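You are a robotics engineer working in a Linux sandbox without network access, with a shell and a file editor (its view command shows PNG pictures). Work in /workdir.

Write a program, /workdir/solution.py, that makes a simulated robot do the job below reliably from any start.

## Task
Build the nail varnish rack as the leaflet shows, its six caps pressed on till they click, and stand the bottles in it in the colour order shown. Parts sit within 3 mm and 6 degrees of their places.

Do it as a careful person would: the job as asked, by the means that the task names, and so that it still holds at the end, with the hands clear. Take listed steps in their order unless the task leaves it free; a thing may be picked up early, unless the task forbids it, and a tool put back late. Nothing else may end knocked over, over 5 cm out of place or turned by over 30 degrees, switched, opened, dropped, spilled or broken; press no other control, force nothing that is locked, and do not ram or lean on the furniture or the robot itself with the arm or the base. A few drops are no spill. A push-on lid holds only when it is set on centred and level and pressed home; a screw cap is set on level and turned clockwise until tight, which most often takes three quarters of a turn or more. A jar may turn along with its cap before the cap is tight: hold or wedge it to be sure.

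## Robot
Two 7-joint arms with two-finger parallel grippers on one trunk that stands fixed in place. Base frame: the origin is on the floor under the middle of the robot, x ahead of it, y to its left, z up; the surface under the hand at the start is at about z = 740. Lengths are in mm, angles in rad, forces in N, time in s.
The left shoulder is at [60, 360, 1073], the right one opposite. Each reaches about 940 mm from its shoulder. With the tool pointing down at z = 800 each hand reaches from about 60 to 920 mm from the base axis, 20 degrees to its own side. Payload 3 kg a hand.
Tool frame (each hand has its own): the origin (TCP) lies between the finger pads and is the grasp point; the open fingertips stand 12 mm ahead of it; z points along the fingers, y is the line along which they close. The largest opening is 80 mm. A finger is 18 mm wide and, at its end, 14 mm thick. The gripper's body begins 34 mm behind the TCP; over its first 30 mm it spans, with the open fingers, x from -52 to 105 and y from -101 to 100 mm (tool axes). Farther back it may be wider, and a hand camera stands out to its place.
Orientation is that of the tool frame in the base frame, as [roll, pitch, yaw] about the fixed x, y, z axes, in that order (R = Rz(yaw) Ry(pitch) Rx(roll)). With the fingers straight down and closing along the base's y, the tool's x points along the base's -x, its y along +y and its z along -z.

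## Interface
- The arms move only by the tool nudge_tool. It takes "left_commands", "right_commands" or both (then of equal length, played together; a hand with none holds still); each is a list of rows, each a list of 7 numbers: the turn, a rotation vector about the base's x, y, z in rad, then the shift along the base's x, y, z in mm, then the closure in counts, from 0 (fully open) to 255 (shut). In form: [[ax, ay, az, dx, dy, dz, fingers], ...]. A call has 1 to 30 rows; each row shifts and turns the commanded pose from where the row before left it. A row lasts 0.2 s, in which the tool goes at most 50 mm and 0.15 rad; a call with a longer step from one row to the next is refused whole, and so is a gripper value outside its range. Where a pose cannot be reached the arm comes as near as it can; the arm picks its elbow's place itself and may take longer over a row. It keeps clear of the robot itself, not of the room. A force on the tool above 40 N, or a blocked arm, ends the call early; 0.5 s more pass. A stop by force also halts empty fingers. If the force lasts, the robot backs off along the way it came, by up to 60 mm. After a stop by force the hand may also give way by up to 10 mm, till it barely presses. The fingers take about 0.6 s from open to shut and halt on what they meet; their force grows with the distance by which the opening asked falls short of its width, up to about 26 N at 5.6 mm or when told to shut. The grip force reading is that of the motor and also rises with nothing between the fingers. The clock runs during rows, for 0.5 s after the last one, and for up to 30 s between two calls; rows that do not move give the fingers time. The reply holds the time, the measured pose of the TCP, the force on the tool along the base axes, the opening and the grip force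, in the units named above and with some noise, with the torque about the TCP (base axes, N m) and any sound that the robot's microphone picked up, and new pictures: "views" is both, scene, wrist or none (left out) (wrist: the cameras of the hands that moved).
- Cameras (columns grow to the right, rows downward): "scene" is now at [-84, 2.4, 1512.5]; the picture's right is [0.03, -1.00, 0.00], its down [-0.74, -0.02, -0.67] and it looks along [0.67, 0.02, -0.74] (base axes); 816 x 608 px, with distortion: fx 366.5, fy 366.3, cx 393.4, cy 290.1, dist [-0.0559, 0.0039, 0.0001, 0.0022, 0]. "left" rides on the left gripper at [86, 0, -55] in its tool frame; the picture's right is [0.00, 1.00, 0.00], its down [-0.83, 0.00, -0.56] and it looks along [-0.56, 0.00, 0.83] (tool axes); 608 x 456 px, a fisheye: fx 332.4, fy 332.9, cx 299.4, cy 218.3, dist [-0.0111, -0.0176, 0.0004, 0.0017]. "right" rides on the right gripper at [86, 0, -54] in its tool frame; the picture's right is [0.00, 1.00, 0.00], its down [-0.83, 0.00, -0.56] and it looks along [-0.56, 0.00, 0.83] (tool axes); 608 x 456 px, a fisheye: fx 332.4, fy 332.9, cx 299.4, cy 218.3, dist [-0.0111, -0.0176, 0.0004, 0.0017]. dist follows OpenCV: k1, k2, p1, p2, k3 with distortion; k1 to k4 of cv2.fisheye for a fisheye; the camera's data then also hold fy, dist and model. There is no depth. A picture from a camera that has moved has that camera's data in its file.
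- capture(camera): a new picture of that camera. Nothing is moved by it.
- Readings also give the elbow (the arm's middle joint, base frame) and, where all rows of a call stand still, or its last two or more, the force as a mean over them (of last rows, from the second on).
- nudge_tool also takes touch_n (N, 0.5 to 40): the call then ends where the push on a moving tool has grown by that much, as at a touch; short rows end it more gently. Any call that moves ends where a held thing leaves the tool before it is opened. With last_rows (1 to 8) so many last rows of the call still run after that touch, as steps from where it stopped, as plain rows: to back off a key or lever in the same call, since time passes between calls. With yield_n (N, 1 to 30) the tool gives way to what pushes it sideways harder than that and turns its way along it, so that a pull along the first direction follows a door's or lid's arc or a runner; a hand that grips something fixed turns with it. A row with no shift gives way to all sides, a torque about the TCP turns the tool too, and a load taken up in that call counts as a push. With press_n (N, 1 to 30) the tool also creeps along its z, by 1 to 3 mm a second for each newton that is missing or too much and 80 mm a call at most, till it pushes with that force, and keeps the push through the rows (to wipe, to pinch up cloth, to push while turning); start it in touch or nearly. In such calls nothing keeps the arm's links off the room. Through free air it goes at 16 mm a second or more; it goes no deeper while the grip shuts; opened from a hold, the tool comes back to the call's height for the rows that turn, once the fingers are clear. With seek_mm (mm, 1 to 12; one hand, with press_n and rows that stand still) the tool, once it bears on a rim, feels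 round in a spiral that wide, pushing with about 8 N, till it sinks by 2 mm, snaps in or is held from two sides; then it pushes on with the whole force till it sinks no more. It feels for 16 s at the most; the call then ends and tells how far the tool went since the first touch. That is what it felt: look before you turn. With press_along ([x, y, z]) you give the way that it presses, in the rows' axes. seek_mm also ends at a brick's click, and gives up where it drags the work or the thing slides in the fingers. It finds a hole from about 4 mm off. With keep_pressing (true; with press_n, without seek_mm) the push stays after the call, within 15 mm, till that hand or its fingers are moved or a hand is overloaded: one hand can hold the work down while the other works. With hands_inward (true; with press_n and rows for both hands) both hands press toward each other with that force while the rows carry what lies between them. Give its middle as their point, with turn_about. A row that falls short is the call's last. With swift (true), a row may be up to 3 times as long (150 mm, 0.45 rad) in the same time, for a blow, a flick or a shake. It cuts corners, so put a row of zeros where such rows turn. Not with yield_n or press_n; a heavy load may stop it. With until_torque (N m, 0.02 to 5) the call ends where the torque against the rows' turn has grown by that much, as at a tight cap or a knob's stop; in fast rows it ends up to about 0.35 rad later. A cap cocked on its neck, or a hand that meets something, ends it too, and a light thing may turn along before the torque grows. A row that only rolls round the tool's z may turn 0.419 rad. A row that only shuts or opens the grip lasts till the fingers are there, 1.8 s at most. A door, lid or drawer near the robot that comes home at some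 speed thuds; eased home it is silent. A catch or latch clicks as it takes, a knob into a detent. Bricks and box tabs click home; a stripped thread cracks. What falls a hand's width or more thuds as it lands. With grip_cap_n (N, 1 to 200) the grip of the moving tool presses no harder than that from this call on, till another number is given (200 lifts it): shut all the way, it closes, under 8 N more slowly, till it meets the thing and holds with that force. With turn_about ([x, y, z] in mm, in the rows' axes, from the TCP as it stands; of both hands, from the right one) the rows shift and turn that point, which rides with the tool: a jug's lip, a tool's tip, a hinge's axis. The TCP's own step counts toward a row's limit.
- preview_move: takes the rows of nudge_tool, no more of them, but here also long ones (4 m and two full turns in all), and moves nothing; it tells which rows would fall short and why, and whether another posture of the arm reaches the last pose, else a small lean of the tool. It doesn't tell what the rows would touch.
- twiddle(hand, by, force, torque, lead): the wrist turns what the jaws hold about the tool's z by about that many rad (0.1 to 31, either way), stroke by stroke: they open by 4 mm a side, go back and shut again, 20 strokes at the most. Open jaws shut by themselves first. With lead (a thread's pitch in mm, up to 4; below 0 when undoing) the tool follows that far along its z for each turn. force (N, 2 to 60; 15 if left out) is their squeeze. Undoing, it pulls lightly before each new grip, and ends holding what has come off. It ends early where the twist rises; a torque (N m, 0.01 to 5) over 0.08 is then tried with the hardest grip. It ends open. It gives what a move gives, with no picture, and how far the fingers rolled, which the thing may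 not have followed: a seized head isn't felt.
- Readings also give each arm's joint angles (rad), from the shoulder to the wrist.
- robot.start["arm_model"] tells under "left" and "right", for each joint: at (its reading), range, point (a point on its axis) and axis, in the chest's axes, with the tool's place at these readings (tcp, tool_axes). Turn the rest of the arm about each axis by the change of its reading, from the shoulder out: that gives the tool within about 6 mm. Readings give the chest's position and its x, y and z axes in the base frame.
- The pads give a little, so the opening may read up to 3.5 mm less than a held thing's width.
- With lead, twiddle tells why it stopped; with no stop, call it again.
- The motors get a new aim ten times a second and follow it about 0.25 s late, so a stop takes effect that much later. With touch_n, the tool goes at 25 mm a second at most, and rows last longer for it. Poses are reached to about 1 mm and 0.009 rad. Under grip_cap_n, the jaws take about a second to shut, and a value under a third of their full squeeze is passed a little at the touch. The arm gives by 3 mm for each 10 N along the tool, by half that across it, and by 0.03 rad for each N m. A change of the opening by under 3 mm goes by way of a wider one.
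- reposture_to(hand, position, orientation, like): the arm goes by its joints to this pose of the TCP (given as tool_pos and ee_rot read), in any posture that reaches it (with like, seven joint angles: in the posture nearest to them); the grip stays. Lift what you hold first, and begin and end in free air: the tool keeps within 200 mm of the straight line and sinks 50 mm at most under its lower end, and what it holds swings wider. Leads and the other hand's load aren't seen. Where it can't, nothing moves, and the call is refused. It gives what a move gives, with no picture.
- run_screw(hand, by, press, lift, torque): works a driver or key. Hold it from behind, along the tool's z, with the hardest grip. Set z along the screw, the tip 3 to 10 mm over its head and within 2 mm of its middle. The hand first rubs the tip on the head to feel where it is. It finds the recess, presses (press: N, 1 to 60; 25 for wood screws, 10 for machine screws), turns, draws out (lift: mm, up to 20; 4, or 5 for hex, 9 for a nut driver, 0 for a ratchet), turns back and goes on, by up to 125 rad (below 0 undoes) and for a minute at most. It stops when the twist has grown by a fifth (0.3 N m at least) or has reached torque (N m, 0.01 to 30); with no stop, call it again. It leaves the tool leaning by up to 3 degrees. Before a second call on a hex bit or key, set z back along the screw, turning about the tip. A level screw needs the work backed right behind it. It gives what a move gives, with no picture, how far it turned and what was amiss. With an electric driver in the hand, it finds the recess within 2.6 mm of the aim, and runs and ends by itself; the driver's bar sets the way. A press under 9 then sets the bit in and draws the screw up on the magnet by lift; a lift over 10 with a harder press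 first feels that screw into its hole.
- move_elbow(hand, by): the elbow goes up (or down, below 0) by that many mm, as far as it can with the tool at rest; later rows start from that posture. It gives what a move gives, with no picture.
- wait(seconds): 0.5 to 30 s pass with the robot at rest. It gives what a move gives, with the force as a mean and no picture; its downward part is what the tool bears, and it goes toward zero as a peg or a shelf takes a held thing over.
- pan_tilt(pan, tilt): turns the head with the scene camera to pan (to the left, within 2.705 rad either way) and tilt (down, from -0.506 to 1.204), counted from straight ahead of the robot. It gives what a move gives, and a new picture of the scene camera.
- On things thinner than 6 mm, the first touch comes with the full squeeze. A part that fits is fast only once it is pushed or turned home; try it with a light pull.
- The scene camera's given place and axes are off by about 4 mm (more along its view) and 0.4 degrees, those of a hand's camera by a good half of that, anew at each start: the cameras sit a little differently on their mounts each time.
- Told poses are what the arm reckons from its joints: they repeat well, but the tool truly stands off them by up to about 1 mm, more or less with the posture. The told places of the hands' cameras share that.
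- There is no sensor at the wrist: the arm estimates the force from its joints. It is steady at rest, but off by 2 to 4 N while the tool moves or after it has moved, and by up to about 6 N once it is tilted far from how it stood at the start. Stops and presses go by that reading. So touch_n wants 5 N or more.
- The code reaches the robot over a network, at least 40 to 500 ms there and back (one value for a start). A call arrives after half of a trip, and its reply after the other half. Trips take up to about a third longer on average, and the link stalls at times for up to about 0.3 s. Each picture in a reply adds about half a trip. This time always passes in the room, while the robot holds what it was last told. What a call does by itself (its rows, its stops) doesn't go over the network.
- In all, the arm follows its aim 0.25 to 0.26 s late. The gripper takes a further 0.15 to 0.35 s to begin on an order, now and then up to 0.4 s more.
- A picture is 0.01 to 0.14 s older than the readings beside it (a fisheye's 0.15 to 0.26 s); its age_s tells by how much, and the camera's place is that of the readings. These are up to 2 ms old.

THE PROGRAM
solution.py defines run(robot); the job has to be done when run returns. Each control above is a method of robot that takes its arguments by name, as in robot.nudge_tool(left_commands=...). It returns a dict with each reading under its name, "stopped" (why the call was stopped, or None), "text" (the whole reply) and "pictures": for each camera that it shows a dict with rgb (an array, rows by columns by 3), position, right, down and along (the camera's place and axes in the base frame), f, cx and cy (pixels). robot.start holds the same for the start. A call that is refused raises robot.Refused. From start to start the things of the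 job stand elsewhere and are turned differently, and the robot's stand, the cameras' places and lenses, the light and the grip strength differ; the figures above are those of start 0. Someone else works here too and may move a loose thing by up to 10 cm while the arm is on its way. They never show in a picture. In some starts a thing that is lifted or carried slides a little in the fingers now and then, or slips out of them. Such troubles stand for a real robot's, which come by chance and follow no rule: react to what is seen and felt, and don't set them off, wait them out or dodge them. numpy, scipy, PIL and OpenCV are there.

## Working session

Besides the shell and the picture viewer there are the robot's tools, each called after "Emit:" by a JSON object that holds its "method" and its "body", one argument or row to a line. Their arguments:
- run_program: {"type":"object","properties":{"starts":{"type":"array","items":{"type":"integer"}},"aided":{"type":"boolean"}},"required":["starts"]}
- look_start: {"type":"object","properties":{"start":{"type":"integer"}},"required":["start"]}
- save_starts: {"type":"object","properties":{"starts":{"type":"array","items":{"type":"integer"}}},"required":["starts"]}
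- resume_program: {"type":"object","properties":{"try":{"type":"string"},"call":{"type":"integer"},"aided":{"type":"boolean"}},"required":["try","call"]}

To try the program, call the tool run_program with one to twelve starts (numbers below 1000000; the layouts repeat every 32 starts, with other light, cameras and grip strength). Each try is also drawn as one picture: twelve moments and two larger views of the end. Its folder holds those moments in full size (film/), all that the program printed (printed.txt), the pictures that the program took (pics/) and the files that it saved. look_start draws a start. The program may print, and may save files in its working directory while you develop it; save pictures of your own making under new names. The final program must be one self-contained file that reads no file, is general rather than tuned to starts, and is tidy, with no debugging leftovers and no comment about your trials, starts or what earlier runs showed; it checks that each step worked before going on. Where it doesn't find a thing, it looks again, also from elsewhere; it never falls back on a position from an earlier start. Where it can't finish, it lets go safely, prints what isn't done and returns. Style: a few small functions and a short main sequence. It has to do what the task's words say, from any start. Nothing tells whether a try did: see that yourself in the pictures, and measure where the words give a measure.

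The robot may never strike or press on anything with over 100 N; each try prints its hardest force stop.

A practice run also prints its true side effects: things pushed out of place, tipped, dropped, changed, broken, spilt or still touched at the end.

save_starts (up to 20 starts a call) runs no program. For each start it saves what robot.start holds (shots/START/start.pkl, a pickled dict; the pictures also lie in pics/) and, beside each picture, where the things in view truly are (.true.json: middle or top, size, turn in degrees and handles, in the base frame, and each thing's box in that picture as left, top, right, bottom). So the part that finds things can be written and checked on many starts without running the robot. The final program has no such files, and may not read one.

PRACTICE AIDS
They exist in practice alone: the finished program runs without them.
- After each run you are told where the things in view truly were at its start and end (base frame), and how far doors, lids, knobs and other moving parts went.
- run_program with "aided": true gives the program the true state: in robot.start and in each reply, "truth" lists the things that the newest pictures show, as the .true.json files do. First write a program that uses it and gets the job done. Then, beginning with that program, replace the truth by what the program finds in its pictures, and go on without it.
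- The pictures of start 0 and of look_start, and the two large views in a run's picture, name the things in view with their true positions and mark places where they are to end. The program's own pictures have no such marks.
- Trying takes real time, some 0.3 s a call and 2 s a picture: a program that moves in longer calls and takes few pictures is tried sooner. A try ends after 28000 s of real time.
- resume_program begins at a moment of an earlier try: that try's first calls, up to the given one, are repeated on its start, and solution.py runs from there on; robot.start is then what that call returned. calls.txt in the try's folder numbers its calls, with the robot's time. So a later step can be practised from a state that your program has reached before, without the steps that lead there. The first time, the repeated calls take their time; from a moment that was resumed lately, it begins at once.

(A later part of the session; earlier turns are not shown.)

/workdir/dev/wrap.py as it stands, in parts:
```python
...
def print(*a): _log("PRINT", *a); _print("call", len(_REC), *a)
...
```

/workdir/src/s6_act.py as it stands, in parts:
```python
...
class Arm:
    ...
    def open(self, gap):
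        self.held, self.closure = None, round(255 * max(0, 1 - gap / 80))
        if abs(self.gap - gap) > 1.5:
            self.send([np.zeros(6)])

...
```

```bash
cd /workdir && cat src/s6_act.py
```

```text
# ---------------------------------------------------------------- moving

class Arm:
    def __init__(self, robot, hand):
        self.robot, self.hand, self.reply = robot, hand, robot.start
        self.mount, self.closure, self.heard_pop = None, 0, False
        self.held, self.hold, self.width = None, None, 0  # a thing, its pose in the tool frame and its width

    @property
    def pose(self):
        pose = shift(*self.reply[f"{self.hand}_tool_pos"])
        pose[:3, :3] = Rotation.from_euler("xyz", self.reply[f"{self.hand}_ee_rot"]).as_matrix()
        return pose

    @property
    def gap(self):
        return self.reply[f"{self.hand}_finger_gap"]

    def heed(self, reply, feeling=False):
        """Takes in the reply to a move; tells whether the move ran to its end."""
        self.reply = reply
        self.heard_pop |= "pop" in reply["text"]
        if self.held:
            self.held.pose = self.pose @ self.hold
            if self.gap < 0.6 * self.width:
                thing, self.held = self.held, None
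                raise Trouble(f"the {thing} slipped out of the fingers")
        if reply["stopped"] and not feeling:
            raise Trouble(f"the {self.hand} arm was {reply['stopped']}")
        return not reply["stopped"]

    def send(self, steps, **touch):
        """Plays steps (turn and shift); tells whether they all ran."""
        rows = [[*map(float, step), self.closure] for step in steps]
        return all(self.heed(self.robot.nudge_tool(**{f"{self.hand}_commands": rows[first:first + 30]}, **touch), bool(touch))
                   for first in range(0, len(rows), 30))

    def move(self, *poses, step=35, **touch):
        """Goes straight through poses, slowly on the way down. The arm sets its aim in whole millimetres."""
        steps, here = [], self.pose
        for goal in poses:
            way = (goal - here)[:3, 3]
            for pose in sweep(self.hand, here, shift(*way.round() - way) @ goal, min(step, 25) if way[2] < 0 else step):
                steps.append(np.r_[rotation_between(here, pose), (pose - here)[:3, 3]])
                here = pose
            steps += [np.zeros(6)] * int(norm(way) > 12)
        return self.send(steps, **touch)

    def swing(self, goal):
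        """Travels by the joints, in short legs. That keeps the elbow on top; in rows it would wander toward the wall."""
        way = sweep(self.hand, self.pose, goal, 20)
        for leg in np.array_split(way, (len(way) + 8) // 9):
            pose, joints = leg[-1], posture(self.hand, leg)[1][-1]
            joints[::2] *= -np.sign(SHOULDERS[self.hand][1])
            try:
                self.heed(self.robot.reposture_to(hand=self.hand, position=pose[:3, 3].tolist(), like=joints.tolist(),
                                                  orientation=Rotation.from_matrix(pose[:3, :3]).as_euler("xyz").tolist()))
            except self.robot.Refused:
                self.move(pose)

    def go(self, goal):
        for tolerance in ((0.6, 0.5), (1.5, 2)):
            if (apart(self.pose, goal) > tolerance).any():
                self.move(goal)
        if apart(self.pose, goal).max() > 5:
            raise Trouble(f"the {self.hand} arm fell short")

    def feel(self, pose, force=7):
        """Creeps down to a pose till something is touched; tells how far above it the tool stopped."""
        self.move(pose, step=3, touch_n=force)
        return self.pose[2, 3] - pose[2, 3]

    def open(self, gap):
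        self.held, self.closure = None, round(255 * max(0, 1 - gap / 80))
        if abs(self.gap - gap) > 1.5:
            self.send([np.zeros(6)])

    def grip(self, thing, grasp, width):
        """Shuts the fingers on a thing; `grasp` is the tool's planned pose in its frame."""
        self.open(0)
        if not -3.5 < self.gap - width < 2.5:
            raise Trouble(f"the fingers missed the {thing}")
        miss = inv(self.pose) @ thing.pose @ grasp
        self.hold = shift(miss[0, 3], 0, miss[2, 3]) @ turn(y=miss[0, 2]) @ inv(grasp)
        self.held, self.width, thing.views = thing, width, []

    def rise(self, height, step=8):
        self.move(shift(z=height) @ self.pose, step=step)

    def let_go(self, play=PLAY):
        self.open(self.gap + play)
        self.rise(60, 15)

    def lower(self, target, deeper):
        """Lowers the held thing straight onto its target; tells how far above it the thing stopped."""
        way = (target - self.held.pose)[:3, 3]
        if abs(way[:2]).max() > 0.55:
            self.move(shift(*way[:2]) @ self.pose)
        self.feel(shift(z=way[2] - deeper) @ self.pose, 6)
        return self.held.pose[2, 3] - target[2, 3]

    def enter(self, above, *way):
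        """Takes the held part from above a joint along some poses into it; tells whether it got there."""
        self.go(above @ inv(self.hold))
        if len(way) > 1 and self.lower(way[0], 0) > 2.2:
            return False
        for pose in way[1:-1]:
            self.move(pose @ inv(self.hold), step=3)
        return self.lower(way[-1], 1.5) < 4.5

    def click(self):
        """Presses the held cap down till it is heard to snap."""
        for _ in range(10):
            if "snap" in self.reply["text"]:
                return
            if self.reply[f"{self.hand}_contact_force"][2] > 24:
                break
            self.send([(0, 0, 0, 0, 0, -2)])
        raise Trouble("the cap didn't click")

    def look(self):
        picture = self.robot.capture(camera=self.hand)["pictures"][self.hand]
        hand = Thing("hand", pose=self.pose, shape=hand_shape(round(self.gap)))
        return View(picture, self.pose @ (MOUNT if self.mount is None else self.mount), hand)


# ---------------------------------------------------------------- the job

ENTRIES = {  # The ways into the joints. A side goes corner first, and a shelf keeps off the edge of the next step.
    "side": [shift(69 + x, 0, z) @ turn(y=tilt * DEG) @ shift(-69) for x, z, tilt in ((-4, 22, 5), (-4, 4, 5), (1.3, 4, 5), (1.3, 4, 0))],
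    "shelf": [shift(-3, 0, 37), shift(-3, 0, 25), shift(0.5, 0, 25)], "cap": [shift(z=24)], "bottle": [shift(z=24)]}
NEARBY = [np.sqrt(i % 12) * np.array([1.15 * np.cos(2.4 * i - 1.7), 0.8 * np.sin(2.4 * i - 1.7)]) for i in range(18)]  # a spiral
TOURS = (((-250, 380, 15, 0), (-250, 130, 15, 0), (28, 130, 0, 0), (28, 380, 0, 0)),  # ahead of the mat's middle, aside, tilt, yaw
         ((-230, 260, 30, 0), (-110, 20, 10, 0), (90, 60, -10, -90), (120, 270, -5, -90), (60, 330, 0, 90), (-120, 330, 0, 90)))
ATTITUDES = np.array([turn(z=yaw * DEG) @ DOWN @ turn(y=tilt * DEG) for yaw in range(0, 360, 30) for tilt in range(-45, 46, 3)])
HANDOVERS = [shift(620, 0, TABLE_Z + 290) @ turn(z=angle) @ turn(x=np.pi / 2) for angle in (0, np.pi)]  # of a shelf
BACK = shift(z=-80)
SLIDES = [shift(x, 0, z) for x, z in ((7, 0), (-7, 0), (0, 7), (0, 14))] + [turn(y=tilt * DEG) for tilt in (-30, -15, 15, 30)]


class Builder:
    def __init__(self, robot):
        self.robot, self.table = robot, Table()
        self.arms = {hand: Arm(robot, hand) for hand in HANDS}
        self.doubtful = []  # caps that may have sprung up

    # ---- getting about

    def fly(self, arm, goal):
        load = carry(inv(arm.pose), arm.held.points) if arm.held else np.zeros((0, 3))
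        top, *bends = route(self.table.terrain([arm.held]), arm.hand, arm.pose, goal, arm.gap, load)
        if apart(arm.pose, top)[0] > 1:
            arm.move(top)
        for pose in bends:
            arm.swing(pose)
        if apart(arm.pose, goal).max() > 2:
            arm.go(goal)

    def park(self, but=None):
        for hand, arm in self.arms.items():
            if arm is not but and apart(arm.pose, PARKS[hand])[0] > 20:
                self.fly(arm, PARKS[hand])

    def travel(self, arm, goal):
        self.park(but=arm)
        self.fly(arm, goal)

    def hover(self, point, gap):
        """Brings the fingertips of a hand to a point, in whichever attitude is easiest; gives its arm."""
        tools, terrain = shift(*point) @ ATTITUDES @ shift(z=-12), self.table.terrain()
        hand, costs = min(((hand, terrain.cost(hand, tools, gap)) for hand in HANDS), key=lambda pair: pair[1].min())
        if np.isinf(costs).all():
            raise Trouble("a place is out of reach")
        arm = self.arms[hand]
        arm.open(min(gap, arm.gap))
        self.travel(arm, tools[np.argmin(costs)])
        arm.open(gap)
        return arm

    # ---- looking

    def tour(self, arm, lookouts):
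        """Pictures of the table from those of the lookouts that the hand reaches."""
        side, views = np.sign(SHOULDERS[arm.hand][1]), []
        middle = self.table.mat.pose[:2, 3] if self.table.mat else AHEAD
        for x, y, tilt, yaw in lookouts:
            pose = shift(*middle) @ shift(x, side * y, TABLE_Z + 250) @ turn(y=tilt * DEG) @ turn(z=side * yaw * DEG) @ DOWN
            if np.isfinite(posture(arm.hand, pose[None])[2]):
                self.travel(arm, pose)
                arm.open(80)
                views.append(arm.look())
        if arm.mount is None:
            arm.mount = camera_mount(views)
            for view in views:
                view.pose = view.hand.pose @ arm.mount
        return views

    def survey(self, thorough=False):
        """Looks the table over, from further places too if asked to or where something is missing."""
        views = []
        if not self.table.mat:
            self.park()
            self.table.mat = find_mat([View(self.robot.capture(camera="scene")["pictures"]["scene"])])
        for lookouts in TOURS:
            if not views or thorough or self.table.missing():
                views += [view for arm in self.arms.values() for view in self.tour(arm, lookouts)]
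                self.table.update(views, lenient=lookouts is TOURS[-1])

    def examine(self, arm, thing):
        """Finds a thing's exact pose from close by."""
        table = self.table
        thing.views = [arm.look(), *thing.views[:2]]
        share = refit_resting([thing], thing.views, table.known, table.mat, slack(table.mat, thing))
        if thing.kind == "cap":
            refit_resting([thing], thing.views[:1], table.known, table.mat, (2, 2, 0.3, 12, 12, 12), tumbles(thing))
        elif share < SURE and not thing.colour:
            refit_resting([thing], thing.views, table.known, table.mat, LEANING, tumbles(thing))
        if refit([thing], thing.views[:1], table.known, (2, 2, 0.1, 0.05, 0.05, 2)) < 0.38:
            table.loose.remove(thing)
            raise Trouble(f"the {thing} isn't where it was")

    def inspect(self, thing):
        self.examine(self.hover(thing.middle + 60 * UP, 80), thing)

    def check_hold(self, arm, view):
        """Finds how the held thing sits in the fingers."""
        thing = arm.held
        guesses = {"cap": tumbles(thing), "shelf": [thing.pose @ shift(y=y) for y in range(-96, 97, 12)]}.get(thing.kind, [])
        share = refit([thing], [view], self.table.known, (2, 0.2, 2, 0.5, 4, 0.5), arm.pose, [*arm.pose @ SLIDES @ arm.hold, *guesses])
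        if share < 0.35:
            raise Trouble(f"the {thing} has shifted in the fingers")
        arm.hold = inv(arm.pose) @ thing.pose

    def check_seat(self, arm, thing, seat):
        """Makes sure that a part sits in its place, and counts it to the rack. A cap has told so by its click."""
        table, views, pitch = self.table, [arm.look()], 2 * np.pi / SYMMETRY[thing.kind]
        seat = seat @ turn(z=pitch * round(heading(inv(table.base.pose @ seat) @ thing.pose) / pitch))
        thing.pose = table.base.pose @ seat
        refit([thing, *table.rack], views, table.known, (2, 2, 0.3, 0.02, 0.02, 1))
        if thing.kind != "cap" and (refit([thing], views, table.known, (1, 1, 1, 1, 1, 1)) < (0.3 if thing.colour else 0.5)
                                    or (apart(thing.pose, table.base.pose @ seat) > (3, 6)).any()):
            raise Trouble(f"the {thing} doesn't sit right")
        thing.seat, thing.pose = seat, table.base.pose @ seat
        table.loose.remove(thing)
        table.rack.append(thing)

    # ---- handling

    @contextlib.contextmanager
    def trying(self, tool):
        """Shuns a tool pose from now on if there is trouble in the block."""
        self.table.shunned.append(tool)
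        yield
        self.table.shunned.pop()

    def pick(self, arm, thing, transfer):
        """Takes hold of a thing; tells whether the grasp still suited it after a closer look."""
        planned = thing.pose @ transfer.grasp
        height = max(55, 15 - self.table.terrain().hand_room(arm.hand, planned[None], 80)[2, 0])
        with self.trying(planned):
            self.travel(arm, shift(z=height) @ planned)
            arm.open(80)
            self.examine(arm, thing)
            tool = thing.pose @ transfer.grasp
            if apart(planned, tool)[1] > 6 or not self.table.terrain([thing]).admits(arm.hand, tool, transfer.gap, 1):
                return False
            arm.open(transfer.gap)
            arm.go(shift(z=height) @ tool)
            if arm.feel(tool) > 3:
                raise Trouble(f"the fingers met something on the way to the {thing}")
            arm.grip(thing, transfer.grasp, transfer.width)
        arm.rise(15)
        return True

    def aim(self, arm, target, offset, on_rack):
        """Brings the held thing to an offset from its target, going by pictures of both; gives the target as it was seen."""
        table, thing, seat = self.table, arm.held, inv(self.table.base.pose) @ target
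        for _ in range(4):
            view = arm.look()
            self.check_hold(arm, view)
            if on_rack:
                if refit(table.rack, [view], table.known, (2, 2, 0.3, 0.02, 0.02, 1), shift(*target[:3, 3])) < 0.33:
                    raise Trouble("the rack isn't where it was")
                target = table.base.pose @ seat
            if not table.terrain([thing]).admits(arm.hand, target @ inv(arm.hold), arm.gap, 3):
                raise Trouble(f"the {thing} can't be set down as it is held")
            if apart(thing.pose, target @ offset).max() < 4:
                break
            arm.go(target @ offset @ inv(arm.hold))
        return target

    def insert(self, arm, target, seat):
        """Sets the held part into its joint. Where it lands on the rim, it is tried nearby."""
        base, thing = self.table.base, arm.held
        spin = inv(base.pose @ seat) @ target
        entry = inv(spin) @ ENTRIES[thing.kind] @ spin
        self.travel(arm, target @ entry[0] @ inv(arm.hold))
        for aside in NEARBY:
            target = shift(*arm.pose[:2, :2] @ aside) @ self.aim(arm, base.pose @ seat @ spin, entry[0], True)
            if arm.enter(*target @ entry, target):
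                return arm.click() if thing.kind == "cap" else None
        raise Trouble(f"the {thing} won't go in")

    def set_down(self, arm, target):
        """Sets the held thing on the table. Of a shelf held by its edge the camera sees too little to aim by."""
        self.travel(arm, shift(z=20) @ target @ inv(arm.hold))
        if arm.width != SHELF_TOP:
            self.aim(arm, target, inv(target) @ shift(z=20) @ target, False)
        arm.go(shift(z=20) @ target @ inv(arm.hold))
        arm.lower(target, 0.5)

    def transfer(self, thing, transfer, seat=None):
        """One pick and place, onto the table or, if it ends the thing's way there, into a seat on the rack."""
        arm, seating = self.arms[transfer.hand], seat is not None and transfer.final
        if not self.pick(arm, thing, transfer):
            return
        if transfer.target is None:
            self.check_hold(arm, arm.look())
            self.put_down(arm)
        else:
            with self.trying(transfer.target @ transfer.grasp):
                if seating:
                    self.insert(arm, transfer.target, seat)
                else:
                    self.set_down(arm, transfer.target)
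        arm.let_go(transfer.gap - transfer.width + 1)
        if seating:
            self.check_seat(arm, thing, seat)
        else:
            thing.pose = settled(self.table.mat, thing)
            self.examine(arm, thing)

    def turn_over(self, shelf, transfer):
        """Hangs a shelf that lay upside down between the hands; the other one takes it from its top and puts it down."""
        giver, taker = sorted(self.arms.values(), key=lambda arm: arm.hand != transfer.hand)
        if not transfer.final:
            self.transfer(shelf, transfer)
        elif self.pick(giver, shelf, transfer):
            self.travel(giver, transfer.target @ transfer.grasp)
            self.check_hold(giver, giver.look())
            grasp = shift(y=-48 * np.sign(inv(giver.hold)[1, 3])) @ RESTS["shelf"][1] @ inv(giver.hold)
            taker.open(70)
            taker.swing(shelf.pose @ grasp @ BACK)
            taker.go(shelf.pose @ grasp)
            taker.grip(shelf, grasp, transfer.width)
            giver.open(70)
            giver.move(giver.pose @ BACK)
            self.put_down(taker)
            taker.let_go()
            shelf.pose = settled(self.table.mat, shelf)

    def press_caps(self):
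        """Pressing one cap on can make another spring up with a pop. Then each is pressed again, with the fingertips."""
        for _ in range(30):
            for arm in self.arms.values():
                if arm.heard_pop:
                    arm.heard_pop, self.doubtful = False, [part for part in self.table.rack if part.kind == "cap"]
            if not self.doubtful:
                return
            arm = self.hover(self.doubtful[0].middle + 17 * UP, 0)
            arm.move(shift(z=-24) @ arm.pose, step=1.5, touch_n=14)
            arm.rise(20)
            self.doubtful.pop(0)
        raise Trouble("the caps don't stay on")

    def push(self, arm, path):
        """Pushes the base along a path."""
        base = self.table.base
        self.travel(arm, shift(z=40) @ path[0])
        arm.open(80)
        if arm.feel(path[0]) > 3 or not arm.move(*path[1:], step=4, touch_n=30):
            raise Trouble("the base is stuck")
        base.pose = settled(self.table.mat, base.at(shift(*(path[-1] - path[1])[:2, 3]) @ base.pose))
        arm.move(path[-2] @ inv(path[-1]) @ arm.pose, step=5)
        arm.let_go()

    def put_down(self, arm):
        """Lowers the held thing onto a free spot, as level as the hand can hold it there; failing that, where it is."""
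        table, thing = self.table, arm.held
        turned = [thing.at(attitude @ arm.hold) for attitude in ATTITUDES]
        lifts = np.array([shift(*-held.middle[:2], 10 - held.points[:, 2].min()) for held in turned])
        leans = np.array([min(norm((rest - held.pose)[2, :3]) for rest in RESTS[thing.kind]) for held in turned])
        tools = np.reshape([spot @ lifts @ ATTITUDES for spot in table.spots(thing, 5)], (-1, 4, 4))
        costs = table.terrain([thing]).cost(arm.hand, tools, arm.gap + PLAY) + np.resize(20 * leans, len(tools))
        arm.rise(15)
        if np.isfinite(costs).any():
            self.travel(arm, shift(z=20) @ tools[np.argmin(costs)])
        arm.feel(shift(z=TABLE_Z - 10 - thing.points[:, 2].min()) @ arm.pose, 6)

    def free_hands(self):
        for arm in sorted(self.arms.values(), key=lambda arm: bool(arm.held)):
            if arm.held:
                self.put_down(arm)
            if arm.closure == 255 or arm.pose[2, 3] < TABLE_Z + 220:
                arm.let_go()

    # ---- deciding

    def site_base(self):
        """Pushes the bare base to where it stands firm and within easy reach, clearing its way first."""
        table = self.table
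        for _ in range(12):
            push = len(table.rack) == 1 and not table.litter() and table.best_push()
            if not push:
                return
            hand, path, lane = push
            in_the_way = [thing for thing in table.loose if thing.kind != "side" and (
                lane.holds(thing.points).any() or Terrain(world_hulls([thing])).hand_room(hand, path, 80)[1].min() < 0)]
            if not in_the_way:
                self.push(self.arms[hand], path)
                self.survey()
            elif way := first_of(table.way_aside(thing, [lane]) for thing in in_the_way):
                self.transfer(*way)
            else:
                return

    def make_room(self):
        table = self.table
        for _ in range(12):
            ways = (table.way_aside(thing) or table.way_to_unblock(thing, table.places_aside(thing)) for thing in table.hemmed_in())
            if way := first_of(ways):
                self.transfer(*way)
            elif table.traps_something():
                table.loose.append(table.rack.pop())
            else:
                return

    def fit_part(self, part):
        """Brings a part into its place, with as many changes of grip and neighbours moved as that takes."""
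        table = self.table
        remedies = [self.inspect, table.overlook_neighbours]
        for _ in range(12):
            things, goals = [thing for thing in table.loose if str(thing) == str(part)], [table.base.pose @ part.pose]
            if not things:
                raise Trouble(f"no {part} is in sight")
            if way := table.way(things, goals):
                self.transfer(*way, part.pose)
            elif way := table.way([thing for thing in things if thing.kind == "shelf" and thing.pose[2, 2] < 0], HANDOVERS):
                self.turn_over(*way)
            elif way := table.way_to_unblock(things[0], goals):
                self.transfer(*way)
            elif remedies:
                with contextlib.suppress(Trouble):
                    remedies.pop(0)(things[0])
            else:
                break
            if part not in table.to_do():
                return
        raise Trouble(f"there is no way to fit the {part}")

    def build(self, thorough):
        """Looks the table over and does what is left to do; tells whether nothing was."""
        self.free_hands()
        self.survey(thorough)
        self.site_base()
        self.make_room()
        parts = self.table.to_do()
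        for part in parts:
            if part.kind == "bottle":
                self.press_caps()
            self.fit_part(part)
        self.press_caps()
        return not parts


def run(robot):
    builder, setbacks = Builder(robot), collections.Counter()  # by the number of parts that are left to fit
    while (count := setbacks[len(builder.table.to_do())]) < 6 and sum(setbacks.values()) < 25:
        try:
            if builder.build(thorough=count > 1):
                break
        except (Trouble, robot.Refused) as trouble:
            print(f"Trouble: {trouble}.")
        setbacks[len(builder.table.to_do())] += 1
    for step in (builder.free_hands, builder.park):
        with contextlib.suppress(Trouble, robot.Refused):
            step()
    left = builder.doubtful + builder.table.to_do()
    print("Not fitted: " + ", ".join(map(str, left)) if left else "The rack is built and filled.")
```

```bash
cd /workdir && python3 - <<'E'
from PIL import Image
import glob
for r in sorted(glob.glob('runs/025_start*'))[:1]:
    im=Image.open(r+'/film.png'); print(im.size)
    for f in sorted(glob.glob(r+'/film/*'))[-1:]:
        print(f, Image.open(f).size)
E
ls runs/025_start272/pics | sort -n | tail -20
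```

```text
(1280, 1000)
runs/025_start272/film/11_1543s.png (640, 400)
738_left.json
738_left.png
744_left.json
744_left.png
752_left.json
752_left.png
755_left.json
755_left.png
758_left.json
758_left.png
761_left.json
761_left.png
768_right.json
768_right.png
771_right.json
771_right.png
774_right.json
774_right.png
777_right.json
777_right.png
```

View /workdir/runs/025_start281/film.png

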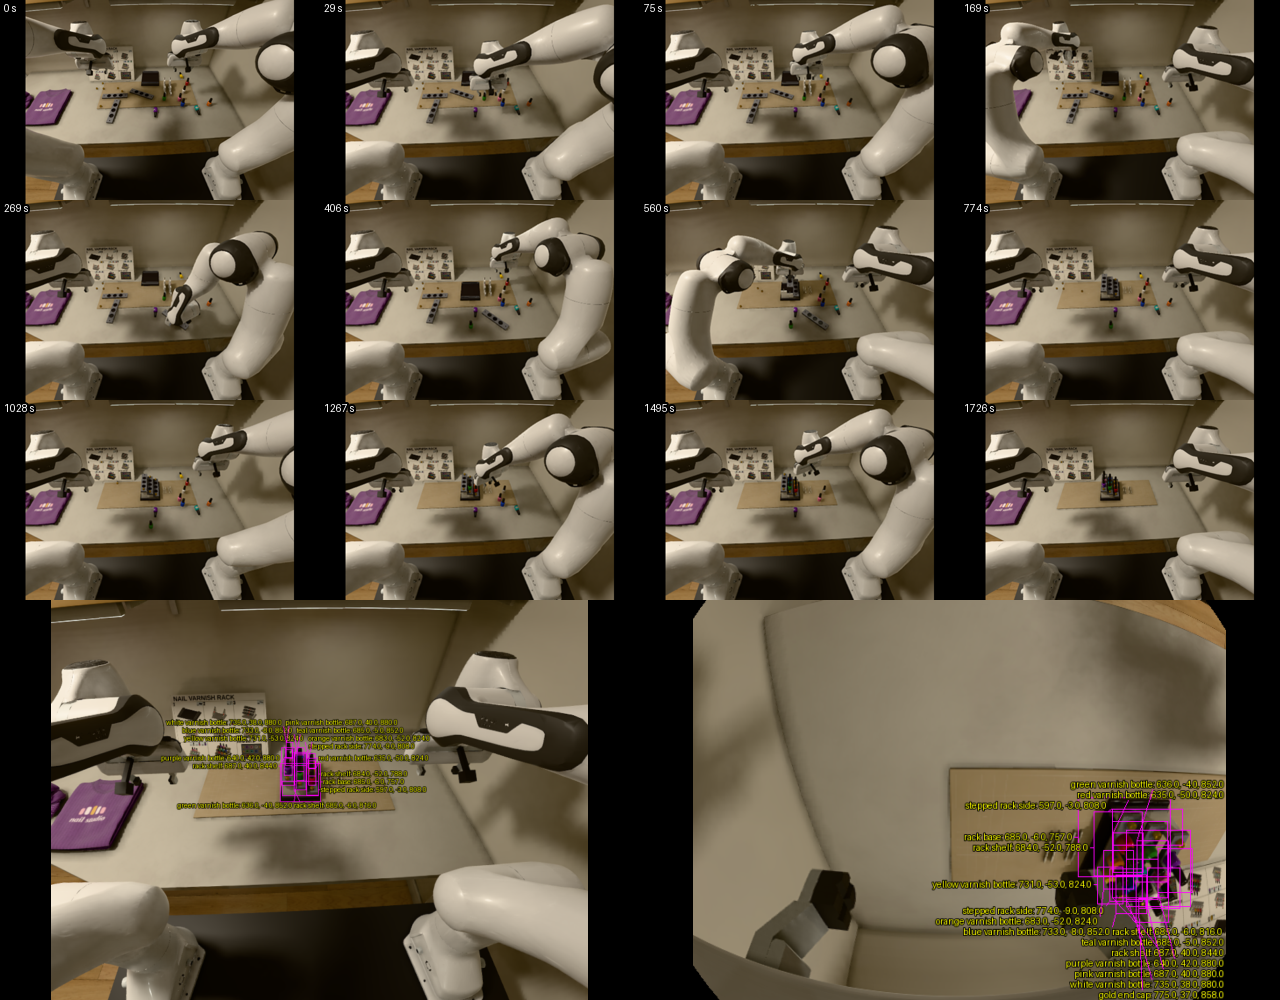

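```bash
cd /workdir && cat runs/025_start272/pics/777_right.json; echo; sed -n 1,80p src/s2_vision.py; ls runs/025_start272/pics | grep -i true | head
```

```text
{"position": [661.1, -309.3, 1044.2], "right": [-0.0003, 1.0, 0.0039], "down": [0.8266, -0.002, 0.5629], "along": [0.5629, 0.0033, -0.8266], "f": 332.4, "cx": 299.4, "cy": 218.3, "fy": 332.9, "dist": [-0.0111, -0.0176, 0.0004, 0.0017], "model": "fisheye", "age_s": 0.208}
# ---------------------------------------------------------------- pictures

MOUNT = shift(86, 0, -54.3) @ turn(y=-34.35 * DEG) @ turn(z=90 * DEG)  # a hand camera in its tool frame


class View:
    """A picture with its camera's lens and pose, and the hand that is in the way."""

    def __init__(self, picture, pose=None, hand=None):
        if pose is None:
            pose = shift(*picture["position"])
            pose[:3, :3] = np.transpose([picture[axis] for axis in ("right", "down", "along")])
        self.pose, self.hand, self.rgb = pose, hand, np.asarray(picture["rgb"], np.uint8)
        self.focal = np.array([picture["f"], picture.get("fy", picture["f"])])
        self.centre = np.array([picture["cx"], picture["cy"]])
        self.dist = np.r_[picture.get("dist", ()), np.zeros(5)]
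        self.fisheye = picture.get("model") == "fisheye"

    @property
    def eye(self):
        return self.pose[:3, 3]

    def moved(self, pose):
        view = copy.copy(self)
        view.pose, view.hand = pose, None
        return view

    def pixels(self, points):
        q, k = (points - self.eye) @ self.pose[:3, :3], self.dist
        if self.fisheye:
            r = np.hypot(q[..., 0], q[..., 1]) + 1e-9
            angle = np.minimum(np.arctan2(r, q[..., 2]), 1.4)
            flat = q[..., :2] * (angle * np.polyval([*k[3::-1], 1], angle ** 2) / r)[..., None]
        else:
            flat = np.clip(q[..., :2] / np.maximum(q[..., 2:], 1), -1.6, 1.6)
            r2, skew = (flat ** 2).sum(-1, keepdims=True), k[[3, 2]]
            flat = flat * (np.polyval([k[4], k[1], k[0], 1], r2) + 2 * (flat @ skew)[..., None]) + r2 * skew
        return flat * self.focal + self.centre

    def shows(self, pixels):
        inside = ((pixels > 3) & (pixels < np.array(self.rgb.shape[1::-1]) - 4)).all(-1)
        return inside & (norm(pixels - self.centre, axis=-1) < (self.focal[0] * 0.95 if self.fisheye else np.inf))

    def hidden(self, points, things):
        """Which points have one of the things between them and the camera."""
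        rays, hidden = unit(self.eye - points), np.zeros(len(points), bool)
        for thing in [*things, *([self.hand] if self.hand else [])]:
            near = np.flatnonzero(~hidden & (norm(np.cross(thing.middle - points, rays), axis=1) < thing.shape.radius))
            hidden[near] = thing.shape.crossed(carry(inv(thing.pose), points[near] + rays[near]), carry(inv(thing.pose), self.eye))
        return hidden

    def outline(self, things, others):
        """The points and tangents of the things' edges that this view shows."""
        points, tangents = [], []
        for thing in things:
            edges = thing.shape.outline(carry(inv(thing.pose), self.eye))
            points.append(carry(thing.pose, edges[:, :3]))
            tangents.append(edges[:, 3:] @ thing.pose[:3, :3].T)
        points, tangents = np.vstack(points), np.vstack(tangents)
        keep = self.shows(self.pixels(points)) & (norm(np.cross(unit(points - self.eye), tangents), axis=1) > 0.3)
        keep[keep] = ~self.hidden(points[keep], [*things, *others])
        return points[keep], tangents[keep]

    def likeness(self, colour):
        """How much each pixel looks like the colour, from 0 to 1."""
        rgb = cv2.GaussianBlur(np.float32(self.rgb), (0, 0), 0.7) + 1
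        grey = rgb[::4, ::4].reshape(-1, 3)
        grey = grey[(grey.min(1) > 0.72 * grey.max(1)) & (grey.max(1) > 40)]
        hue, saturation, value = cv2.split(cv2.cvtColor(rgb / np.median(grey, axis=0), cv2.COLOR_RGB2HSV))
        if colour == "black":
            return ramp(value, 0.45, 0.25) * ramp(value * saturation, 0.2, 0.1)
        if colour == "white":
            return ramp(value, 0.35, 0.9) * ramp(saturation, 0.3, 0.15)
        near = ramp(abs((hue - HUES[colour] + 180) % 360 - 180), *((11, 5) if 20 < HUES[colour] < 60 else (18, 10)))
        vivid = ramp(saturation, 0.25, 0.4) if colour == "pink" else ramp(saturation, 0.55, 0.75)
        return near * np.maximum(vivid * ramp(value * saturation, 0.14, 0.3), ramp(value * saturation, 0.6, 0.8))

    def free_of(self, things):
        """A mask of the pixels that show neither the things nor the hand."""
        grid = np.indices(self.rgb.shape[1::-1]).T
```

```bash
cd /workdir && cat src/s1_shapes.py; cat src/s5_table.py
```

```text
"""Builds the nail varnish rack and stands the bottles in it in the leaflet's colour order.

Lengths are in mm and angles in rad. A pose is a 4 x 4 matrix in the robot's base frame. A thing's own
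frame lies in the middle of its foot, with x from the rack's front to its back, y to the left and z up.
"""
import collections
import contextlib
import copy
import functools
import itertools
from dataclasses import dataclass, field

import cv2
import numpy as np
from numpy.linalg import inv, norm
from scipy.spatial.transform import Rotation

DEG = np.pi / 180
UP = np.array([0.0, 0.0, 1.0])
TABLE_Z = 740.0
AHEAD = (650, 0)  # where the robot begins to look
HANDS = ("left", "right")

# The leaflet: rows from the lowest shelf up, each from left to right.
ROWS = (("red", "orange", "yellow"), ("green", "teal", "blue"), ("purple", "pink", "white"))
HUES = {"red": 358, "orange": 26, "gold": 43, "yellow": 50, "green": 112, "teal": 181, "blue": 226,
        "purple": 277, "pink": 330}
STEPS = ((-46, 26), (0, 54), (46, 82))  # a side's steps: middle and height
SLOTS = (88, -88)
WELLS = (48, 0, -48)
PLATE, SLOT_TOP, PIN, SHELF_TOP, WELL_FLOOR, MAT_TOP = 10, 22, 22, 13, 4, 6


# ---------------------------------------------------------------- poses

def shift(x=0.0, y=0.0, z=0.0):
    pose = np.eye(4)
    pose[:3, 3] = x, y, z
    return pose


def turn(x=0.0, y=0.0, z=0.0):
    pose = np.eye(4)
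    pose[:3, :3] = cv2.Rodrigues(np.array([x, y, z], float))[0]
    return pose


DOWN = turn(y=np.pi)  # the tool with its fingers down and its camera toward the robot


def carry(pose, points):
    return points @ pose[:3, :3].T + pose[:3, 3]


def heading(pose):
    return np.arctan2(pose[1, 0], pose[0, 0])


def rotation_between(a, b):
    return Rotation.from_matrix(b[:3, :3] @ a[:3, :3].T).as_rotvec()


def apart(a, b):
    """The distance and the angle in degrees between two poses."""
    return np.array([norm((b - a)[:3, 3]), norm(rotation_between(a, b)) / DEG])


def unit(vectors):
    return vectors / (norm(vectors, axis=-1, keepdims=True) + 1e-12)


def wrap(angle, middle=0.0):
    return (angle - middle + np.pi) % (2 * np.pi) - np.pi + middle


# ---------------------------------------------------------------- shapes

class Shape:
    """Boxes (x, y, half x, half y, foot, top), turned parts (x, y, [(z, radius), ...]) and the rims of
    holes (x, y, z, radius). `step` is the spacing of the points on its edges."""

    def __init__(self, boxes=(), turned=(), rims=(), step=4.0):
        self.boxes = [np.array([[x - a, y - b, foot], [x + a, y + b, top]], float) for x, y, a, b, foot, top in boxes]
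        self.turned = [(np.array([x, y, 0.0]), np.array(profile, float)) for x, y, profile in turned]
        self.step = step
        self.hulls = [np.array(list(itertools.product(*box.T))) for box in self.boxes]
        for axis, profile in self.turned:
            rings = [self.arc(axis, (z, r, 0), (z, r, 2 * np.pi))[:, :3] for z, r in profile]
            self.hulls += [np.vstack(pair) for pair in zip(rings, rings[1:])]
        self.corners = np.vstack(self.hulls)
        self.low, self.high = self.corners.min(0), self.corners.max(0)
        self.middle = (self.low + self.high) / 2
        self.radius = norm(self.corners - self.middle, axis=1).max()
        circles = [self.arc(np.array([x, y, 0.0]), (z, r, 0), (z, r, 2 * np.pi)) for x, y, z, r in rims]
        self.edges = np.vstack([np.zeros((0, 6)), *circles, *self.box_edges()])

    def spaced(self, a, b, length):
        count = max(1, round(length / self.step))
        return a + np.outer((np.arange(count) + 0.5) / count, np.subtract(b, a))

    def arc(self, axis, a, b):
        """Points and tangents on a turned surface between two places (z, radius, angle)."""
        dz, dr, da = np.subtract(b, a)
        z, r, angle = self.spaced(a, b, norm([dz, dr, da * a[1]])).T
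        c, s = np.cos(angle), np.sin(angle)
        return np.c_[axis + np.c_[r * c, r * s, z], unit(np.c_[dr * c - da * r * s, dr * s + da * r * c, dz + 0 * z])]

    def box_edges(self):
        """Points and tangents on the outer edges of the united boxes."""
        for corners in self.hulls[:len(self.boxes)]:
            for a, b in itertools.combinations(corners, 2):
                if np.count_nonzero(a != b) == 1:
                    points = self.spaced(a, b, norm(b - a))
                    around = np.array(list(itertools.product((-0.1, 0.1), repeat=3)))
                    points = points[self.holds(points[:, None] + around).sum(1) == 2]
                    yield np.c_[points, np.tile(unit(b - a), (len(points), 1))]

    def holds(self, points, margin=0.0):
        inside = np.zeros(points.shape[:-1], bool)
        for low, high in self.boxes:
            inside |= ((points > low - margin) & (points < high + margin)).all(-1)
        for axis, profile in self.turned:
            z = points[..., 2]
            near = norm((points - axis)[..., :2], axis=-1) < np.interp(z, *profile.T) + margin
            inside |= near & (z > profile[0, 0] - margin) & (z < profile[-1, 0] + margin)
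        return inside

    def crossed(self, points, eye):
        """Which of the lines from points to `eye` pass through the shape."""
        lines, crossed = eye - points + 1e-9, np.zeros(len(points), bool)
        for index, hull in enumerate(self.hulls):
            inset = 0.15 * (index < len(self.boxes))
            ends = (np.array([hull.min(0) + inset, hull.max(0) - inset])[:, None] - points) / lines
            enters, leaves = ends.min(0).max(1).clip(0), ends.max(0).min(1).clip(None, 1)
            hit = np.flatnonzero(enters < leaves)
            if not inset and len(hit):
                hit = hit[self.holds(points[hit] + np.linspace(enters[hit], leaves[hit], 12)[..., None] * lines[hit], -0.3).any(0)]
            crossed[hit] = True
        return crossed

    def outline(self, eye):
        """The edges, and the silhouette of the turned parts as seen from `eye`."""
        parts = [self.edges]
        for axis, profile in self.turned:
            x, y, z = eye - axis
            dz, dr = np.diff(profile, axis=0).T
            grazing = np.arccos(np.clip((profile[:-1, 1] + dr / dz * (z - profile[:-1, 0])) / (np.hypot(x, y) + 1e-9), -1, 1))
            angles = np.r_[np.pi * (z < profile[0, 0]), grazing, np.pi * (z > profile[-1, 0])]
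            path = np.c_[np.repeat(profile, 2, axis=0), np.repeat(angles, 2)[1:-1]]
            for a, b in zip(path, path[1:]):
                if abs(a[2] - b[2]) > 0.1 or (a[0] != b[0] and 0 < a[2] < np.pi):
                    for side in (1, -1):
                        parts.append(self.arc(axis, *(np.array([a, b]) * (1, 1, side) + (0, 0, np.arctan2(y, x)))))
        return np.vstack(parts)


def slot_walls(y):
    return [(0, y + dy, 73, 1.6, 5, SLOT_TOP) for dy in (-7.5, 7.5)] + [(x, y, 1.5, 9.05, 5, SLOT_TOP) for x in (-71.5, 71.5)]


SHAPES = {
    "mat": Shape([(0, 0, 150, 389.5, 0, MAT_TOP)], step=12),
    "leaflet": Shape([(0.2, 0, 0.2, 210, 0, 296), (-0.2, -132.5, 0.2, 46.5, 10, 78)], step=8),
    "base": Shape([(0, 0, 80, 108, 0, PLATE - 1), *slot_walls(SLOTS[0]), *slot_walls(SLOTS[1])], step=5),
    "side": Shape([(x, 0, 23, 4.9, 0, z) for x, z in STEPS],
                  [(x, 0, [(z, 3), (z + PIN - 1.5, 3), (z + PIN, 2)]) for x, z in STEPS], step=3),
    "shelf": Shape([(0, 0, 22, 103, 0, SHELF_TOP)], step=3.5,
                   rims=[(0, y, SHELF_TOP, 16.1) for y in WELLS] + [(0, y, SHELF_TOP, 3.75) for y in SLOTS]),
    "cap": Shape(turned=[(0, 0, [(0, 8), (11.6, 8), (14, 6)])], step=1,
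                 rims=[(0, 0, 0, 3.75), (0, 0, 0, 8), (0, 0, 11.6, 8), (0, 0, 14, 6)]),
    "bottle": Shape(turned=[(0, 0, [(0, 13.7), (1.5, 14.9), (32.5, 14.9), (39, 9.6), (73.5, 8.5), (75.6, 7.5)])],
                    rims=[(0, 0, 39, 9.6)], step=2.5),
}


@functools.cache
def hand_shape(gap):
    """The fingers and the palm, in the tool frame."""
    fingers = [(0, side * (gap / 2 + thick / 2), wide, thick / 2, foot, top) for side in (1, -1)
               for wide, thick, foot, top in ((9, 14, -8, 12.2), (10, 20, -16, -8), (10.5, 26.5, -34, -16))]
    return Shape(fingers + [(0, 0, 24, 102, -50, -34), (0, 0, 31, 102, -100, -50)], step=50)


@dataclass(eq=False)
class Thing:
    kind: str
    colour: str = ""
    pose: np.ndarray = None
    shape: Shape = None
    seat: np.ndarray = None  # its pose on the base, once it is a part of the rack
    views: list = field(default_factory=list)  # the last pictures that show it where it is

    def __post_init__(self):
        self.shape = self.shape or SHAPES[self.kind]

    def __str__(self):
        return f"{self.colour} {self.kind}".strip()

    def at(self, pose):
        return Thing(self.kind, self.colour, pose, self.shape)

    @property
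    def middle(self):
        return carry(self.pose, self.shape.middle)

    @property
    def upright(self):
        return self.pose[2, 2] > 0.96

    @property
    def points(self):
        return carry(self.pose, np.r_[self.shape.corners, self.shape.edges[:, :3]])

    def holds(self, points, margin=0.0):
        return self.shape.holds(carry(inv(self.pose), points), margin)


# Each part with its pose on the base, in the leaflet's order.
LEAFLET = ([Thing("side", "", shift(0, y, PLATE)) for y in SLOTS]
           + [Thing("shelf", "", shift(x, 0, PLATE + z)) for x, z in STEPS]
           + [Thing("cap", "gold", shift(x, y, PLATE + z + SHELF_TOP)) for x, z in STEPS for y in SLOTS]
           + [Thing("bottle", colour, shift(x, y, PLATE + z + WELL_FLOOR))
              for (x, z), row in zip(STEPS, ROWS) for y, colour in zip(WELLS, row)])


# ---------------------------------------------------------------- what is known about the table

class Trouble(Exception):
    """A step didn't work."""


def first_of(results):
    return next(filter(None, results), None)


class Table:
    def __init__(self):
        self.mat = self.leaflet = None
        self.base = Thing("base", pose=shift(*AHEAD, TABLE_Z), seat=np.eye(4))
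        self.rack, self.loose, self.rails, self.room = [self.base], [], [], []
        self.shunned = []  # tool poses at which something went wrong

    @property
    def known(self):
        return [self.mat, self.leaflet, *self.rack, *self.loose]

    def to_do(self):
        return [part for part in LEAFLET if all(apart(part.pose, thing.seat)[0] > 1 for thing in self.rack)]

    def missing(self):
        wanted, found = (collections.Counter((thing.kind, thing.colour) for thing in things) for things in (self.to_do(), self.loose))
        return wanted - found

    def built(self, parts=LEAFLET):
        return [part.at(self.base.pose @ part.pose) for part in parts]

    def terrain(self, without=(), extra=()):
        """The rack's shelves count as a little higher, so that the fingertips are still clear when a cap is pressed."""
        things = [thing for thing in (*self.rack, *self.loose, *extra) if thing not in without]
        higher = [thing.at(shift(z=1.5) @ thing.pose) for thing in things if thing.kind == "shelf" and thing in self.rack]
        return Terrain(self.room + world_hulls(things + higher))

    def update(self, views, lenient):
        """Keeps what the pictures show to be still where it was, and searches them for the rest. Once things may have
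        fallen, a poor fit counts only if `lenient`."""
        if not self.leaflet:
            self.mat = find_mat(views) or self.mat
            if not self.mat:
                raise Trouble("the mat isn't in sight")
            self.leaflet = find_leaflet(views, self.mat)
        area = self.mat.pose[:2, 3] + np.array([(-400, -660), (370, 660)])
        if not Search(views, [self.mat, self.leaflet], self.mat, *area).find_rack(self.rack) and self.gone(self.base, views):
            raise Trouble("the rack's base isn't in sight")
        hints = [*self.loose, *self.rack, *self.built(self.to_do()[:1])]  # the next part may have slid into its place
        self.rack = self.intact(views)
        self.loose = [thing for thing in self.loose if locate([thing], views, self.known, self.mat) > SURE]
        stages = [(Search, LIKELY), (SpaceSearch, LIKELY)] + [(Search, FOUND), (SpaceSearch, 0.36)] * lenient
        for method, least in stages if self.room else [(Search, FOUND)]:
            if self.missing():
                self.gather(method(views, self.known, self.mat, *area), hints, least)
        if len(self.rails) < len(SLOTS) and len(self.rack) == 1:
            self.rails = [thing.pose for thing in self.loose if thing.kind == "side" and thing.pose[2, 2] > 0.9]
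            self.room = room_hulls(self.mat, self.leaflet, self.rails)

    def gone(self, part, views):
        others = [other for other in self.known if other is not part]
        views = best_views(views, [part], others) if part.colour else views
        return views and fit([part], views, others, (1, 1, 1, 1, 1, 1))[1] < (0.25 if part.colour else 0.38)

    def intact(self, views):
        """What is left of the rack in the pictures. Shelves don't count without both sides; caps hold all of them."""
        capped = any(part.kind == "cap" for part in self.rack)
        rack = [part for part in self.rack if part is self.base or capped and not part.colour or not self.gone(part, views)]
        frame = [part for part in rack if part.kind in ("base", "side")]
        return rack if len(frame) > len(SLOTS) else frame

    def gather(self, search, hints, least):
        for (kind, colour), count in sorted(self.missing().items(), key=lambda item: -SHAPES[item[0][0]].radius):
            poses = [thing.pose for thing in hints if (thing.kind, thing.colour) == (kind, colour)]
            self.loose += itertools.islice(search.find(kind, colour, poses, least), count)

    def spots(self, thing, count, keep_free=()):
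        radius = {"shelf": 100, "side": 70, "bottle": 40, "cap": 15}[thing.kind]
        return list(self.terrain([thing], [*self.built(), *keep_free]).free_spots(self.mat, radius, count))

    def way(self, things, goals, without=()):
        """Of some things, the one that gets to a goal most easily and its next transfer; or None."""
        ways = []
        for spots, good_enough in ((0, 0), (3, 2 * HANDLING), (9, 5 * HANDLING)):
            if not any(transfer.cost < good_enough for _, transfer in ways):
                for thing in things:
                    relays = relay_poses(thing.kind, self.spots(thing, spots), thing.upright)
                    transfer = plan(self.terrain([thing, *without]), self.mat, thing, goals, relays, self.shunned)
                    ways += [(thing, transfer)] if transfer else []
        for thing in things:
            if not ways and thing.kind == "cap":
                terrain = self.terrain([thing, *without])
                transfer = grasp_costs(terrain, "cap", levelled(thing))[0].min() > 1.5 and snatch(terrain, thing, self.shunned)
                ways += [(thing, transfer)] if transfer else []
        return min(ways, key=lambda way: way[1].cost, default=None)

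    def places_aside(self, thing, keep_free=()):
        return relay_poses(thing.kind, self.spots(thing, 4, [thing.at(thing.pose), *keep_free]), thing.upright or thing.kind != "shelf")

    def way_aside(self, thing, keep_free=()):
        return self.way([thing], self.places_aside(thing, keep_free))

    def way_to_unblock(self, thing, goals, depth=2):
        """The transfer that takes a neighbour away which keeps a thing from its goals, or else the neighbour's own
        hindrance; or None."""
        crowded = np.vstack([thing.points, goals[0][:3, 3]]) if goals else thing.points
        near = sorted((other for other in self.loose if other is not thing), key=lambda other: norm(crowded - other.middle, axis=1).min())[:6]
        if not depth or not self.way([thing], goals, near):
            return None
        for other in near[::-1]:
            if self.way([thing], goals, set(near) - {other}):
                near.remove(other)
        return first_of(map(self.way_aside, near)) or first_of(self.way_to_unblock(other, self.places_aside(other), depth - 1) for other in near)

    def overlook_neighbours(self, thing):
        """Forgets the caps and lying bottles beside a thing, which the fingers can push away."""
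        self.loose = [other for other in self.loose if other is thing or not other.colour
                      or norm(other.middle - thing.middle) > 70 or other.middle[2] > TABLE_Z + 30]

    def litter(self):
        """The loose things on the rack."""
        space = Thing("space", pose=self.base.pose, shape=Shape([(0, 0, 75, 105, 0, 200)], step=500))
        return [thing for thing in self.loose if space.holds(thing.points).any()]

    def hemmed_in(self):
        """The things that lie on the rack, and those that the hands would hardly get at beside it when their turn comes."""
        yield from self.litter()
        for thing in self.loose:
            last = max(index for index, part in enumerate(LEAFLET) if str(part) == str(thing))
            nearer = shift(*8 * unit((thing.middle - self.base.middle)[:2]), 8)
            now, then = (grasp_costs(self.terrain(self.loose, parts), thing.kind, levelled(thing))[0].min()
                         for parts in ([], [part.at(nearer @ part.pose) for part in self.built(LEAFLET[:last])]))
            if then >= 2.5 + (0 if thing.kind == "cap" else now) and thing.kind != "side":
                yield thing

    def traps_something(self):
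        """Tells whether parts that can be lifted off again keep the hands from something on or beside the rack."""
        parts = list(itertools.takewhile(lambda part: part.kind not in ("cap", "base"), self.rack[::-1]))
        return parts and any(self.way([thing], self.places_aside(thing), parts) for thing in self.hemmed_in())

    def best_push(self):
        """Where the bare base stands ill: the hand and the tool's path that push it to a better site, and the lane
        that has to be free for that. Else None."""
        best, least = None, site_cost(self.mat, self.base) - HANDLING
        movable = [thing for thing in self.loose if thing.kind != "side"]
        fixed = self.terrain([self.base, *movable])
        for direction in np.array([(1, 0), (-1, 0), (0, 1), (0, -1)]):
            for distance in range(20, 300, 20):
                base = self.base.at(settled(self.mat, self.base.at(self.base.pose @ shift(*direction * distance))))
                if fixed.headroom(base.points * (1, 1, 0) + (TABLE_Z + MAT_TOP + 1) * UP)[1] < 0:
                    break
                cost = site_cost(self.mat, base) + distance / 50
                if cost < least:
                    lane = Thing("lane", pose=base.pose @ shift(*-direction * distance / 2),
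                                 shape=Shape([(0, 0, *120 + abs(direction) * distance / 2, -10, 120)], step=500))
                    cost += HANDLING * sum(lane.holds(thing.points).any() for thing in movable)
                    for hand, path in itertools.product(HANDS, push_paths(self.mat, self.base, direction, distance)):
                        total = cost + fixed.cost(hand, path, 80).max() if cost < least else np.inf
                        if total < least - 0.05:
                            best, least = (hand, path, lane), total
        return best
```

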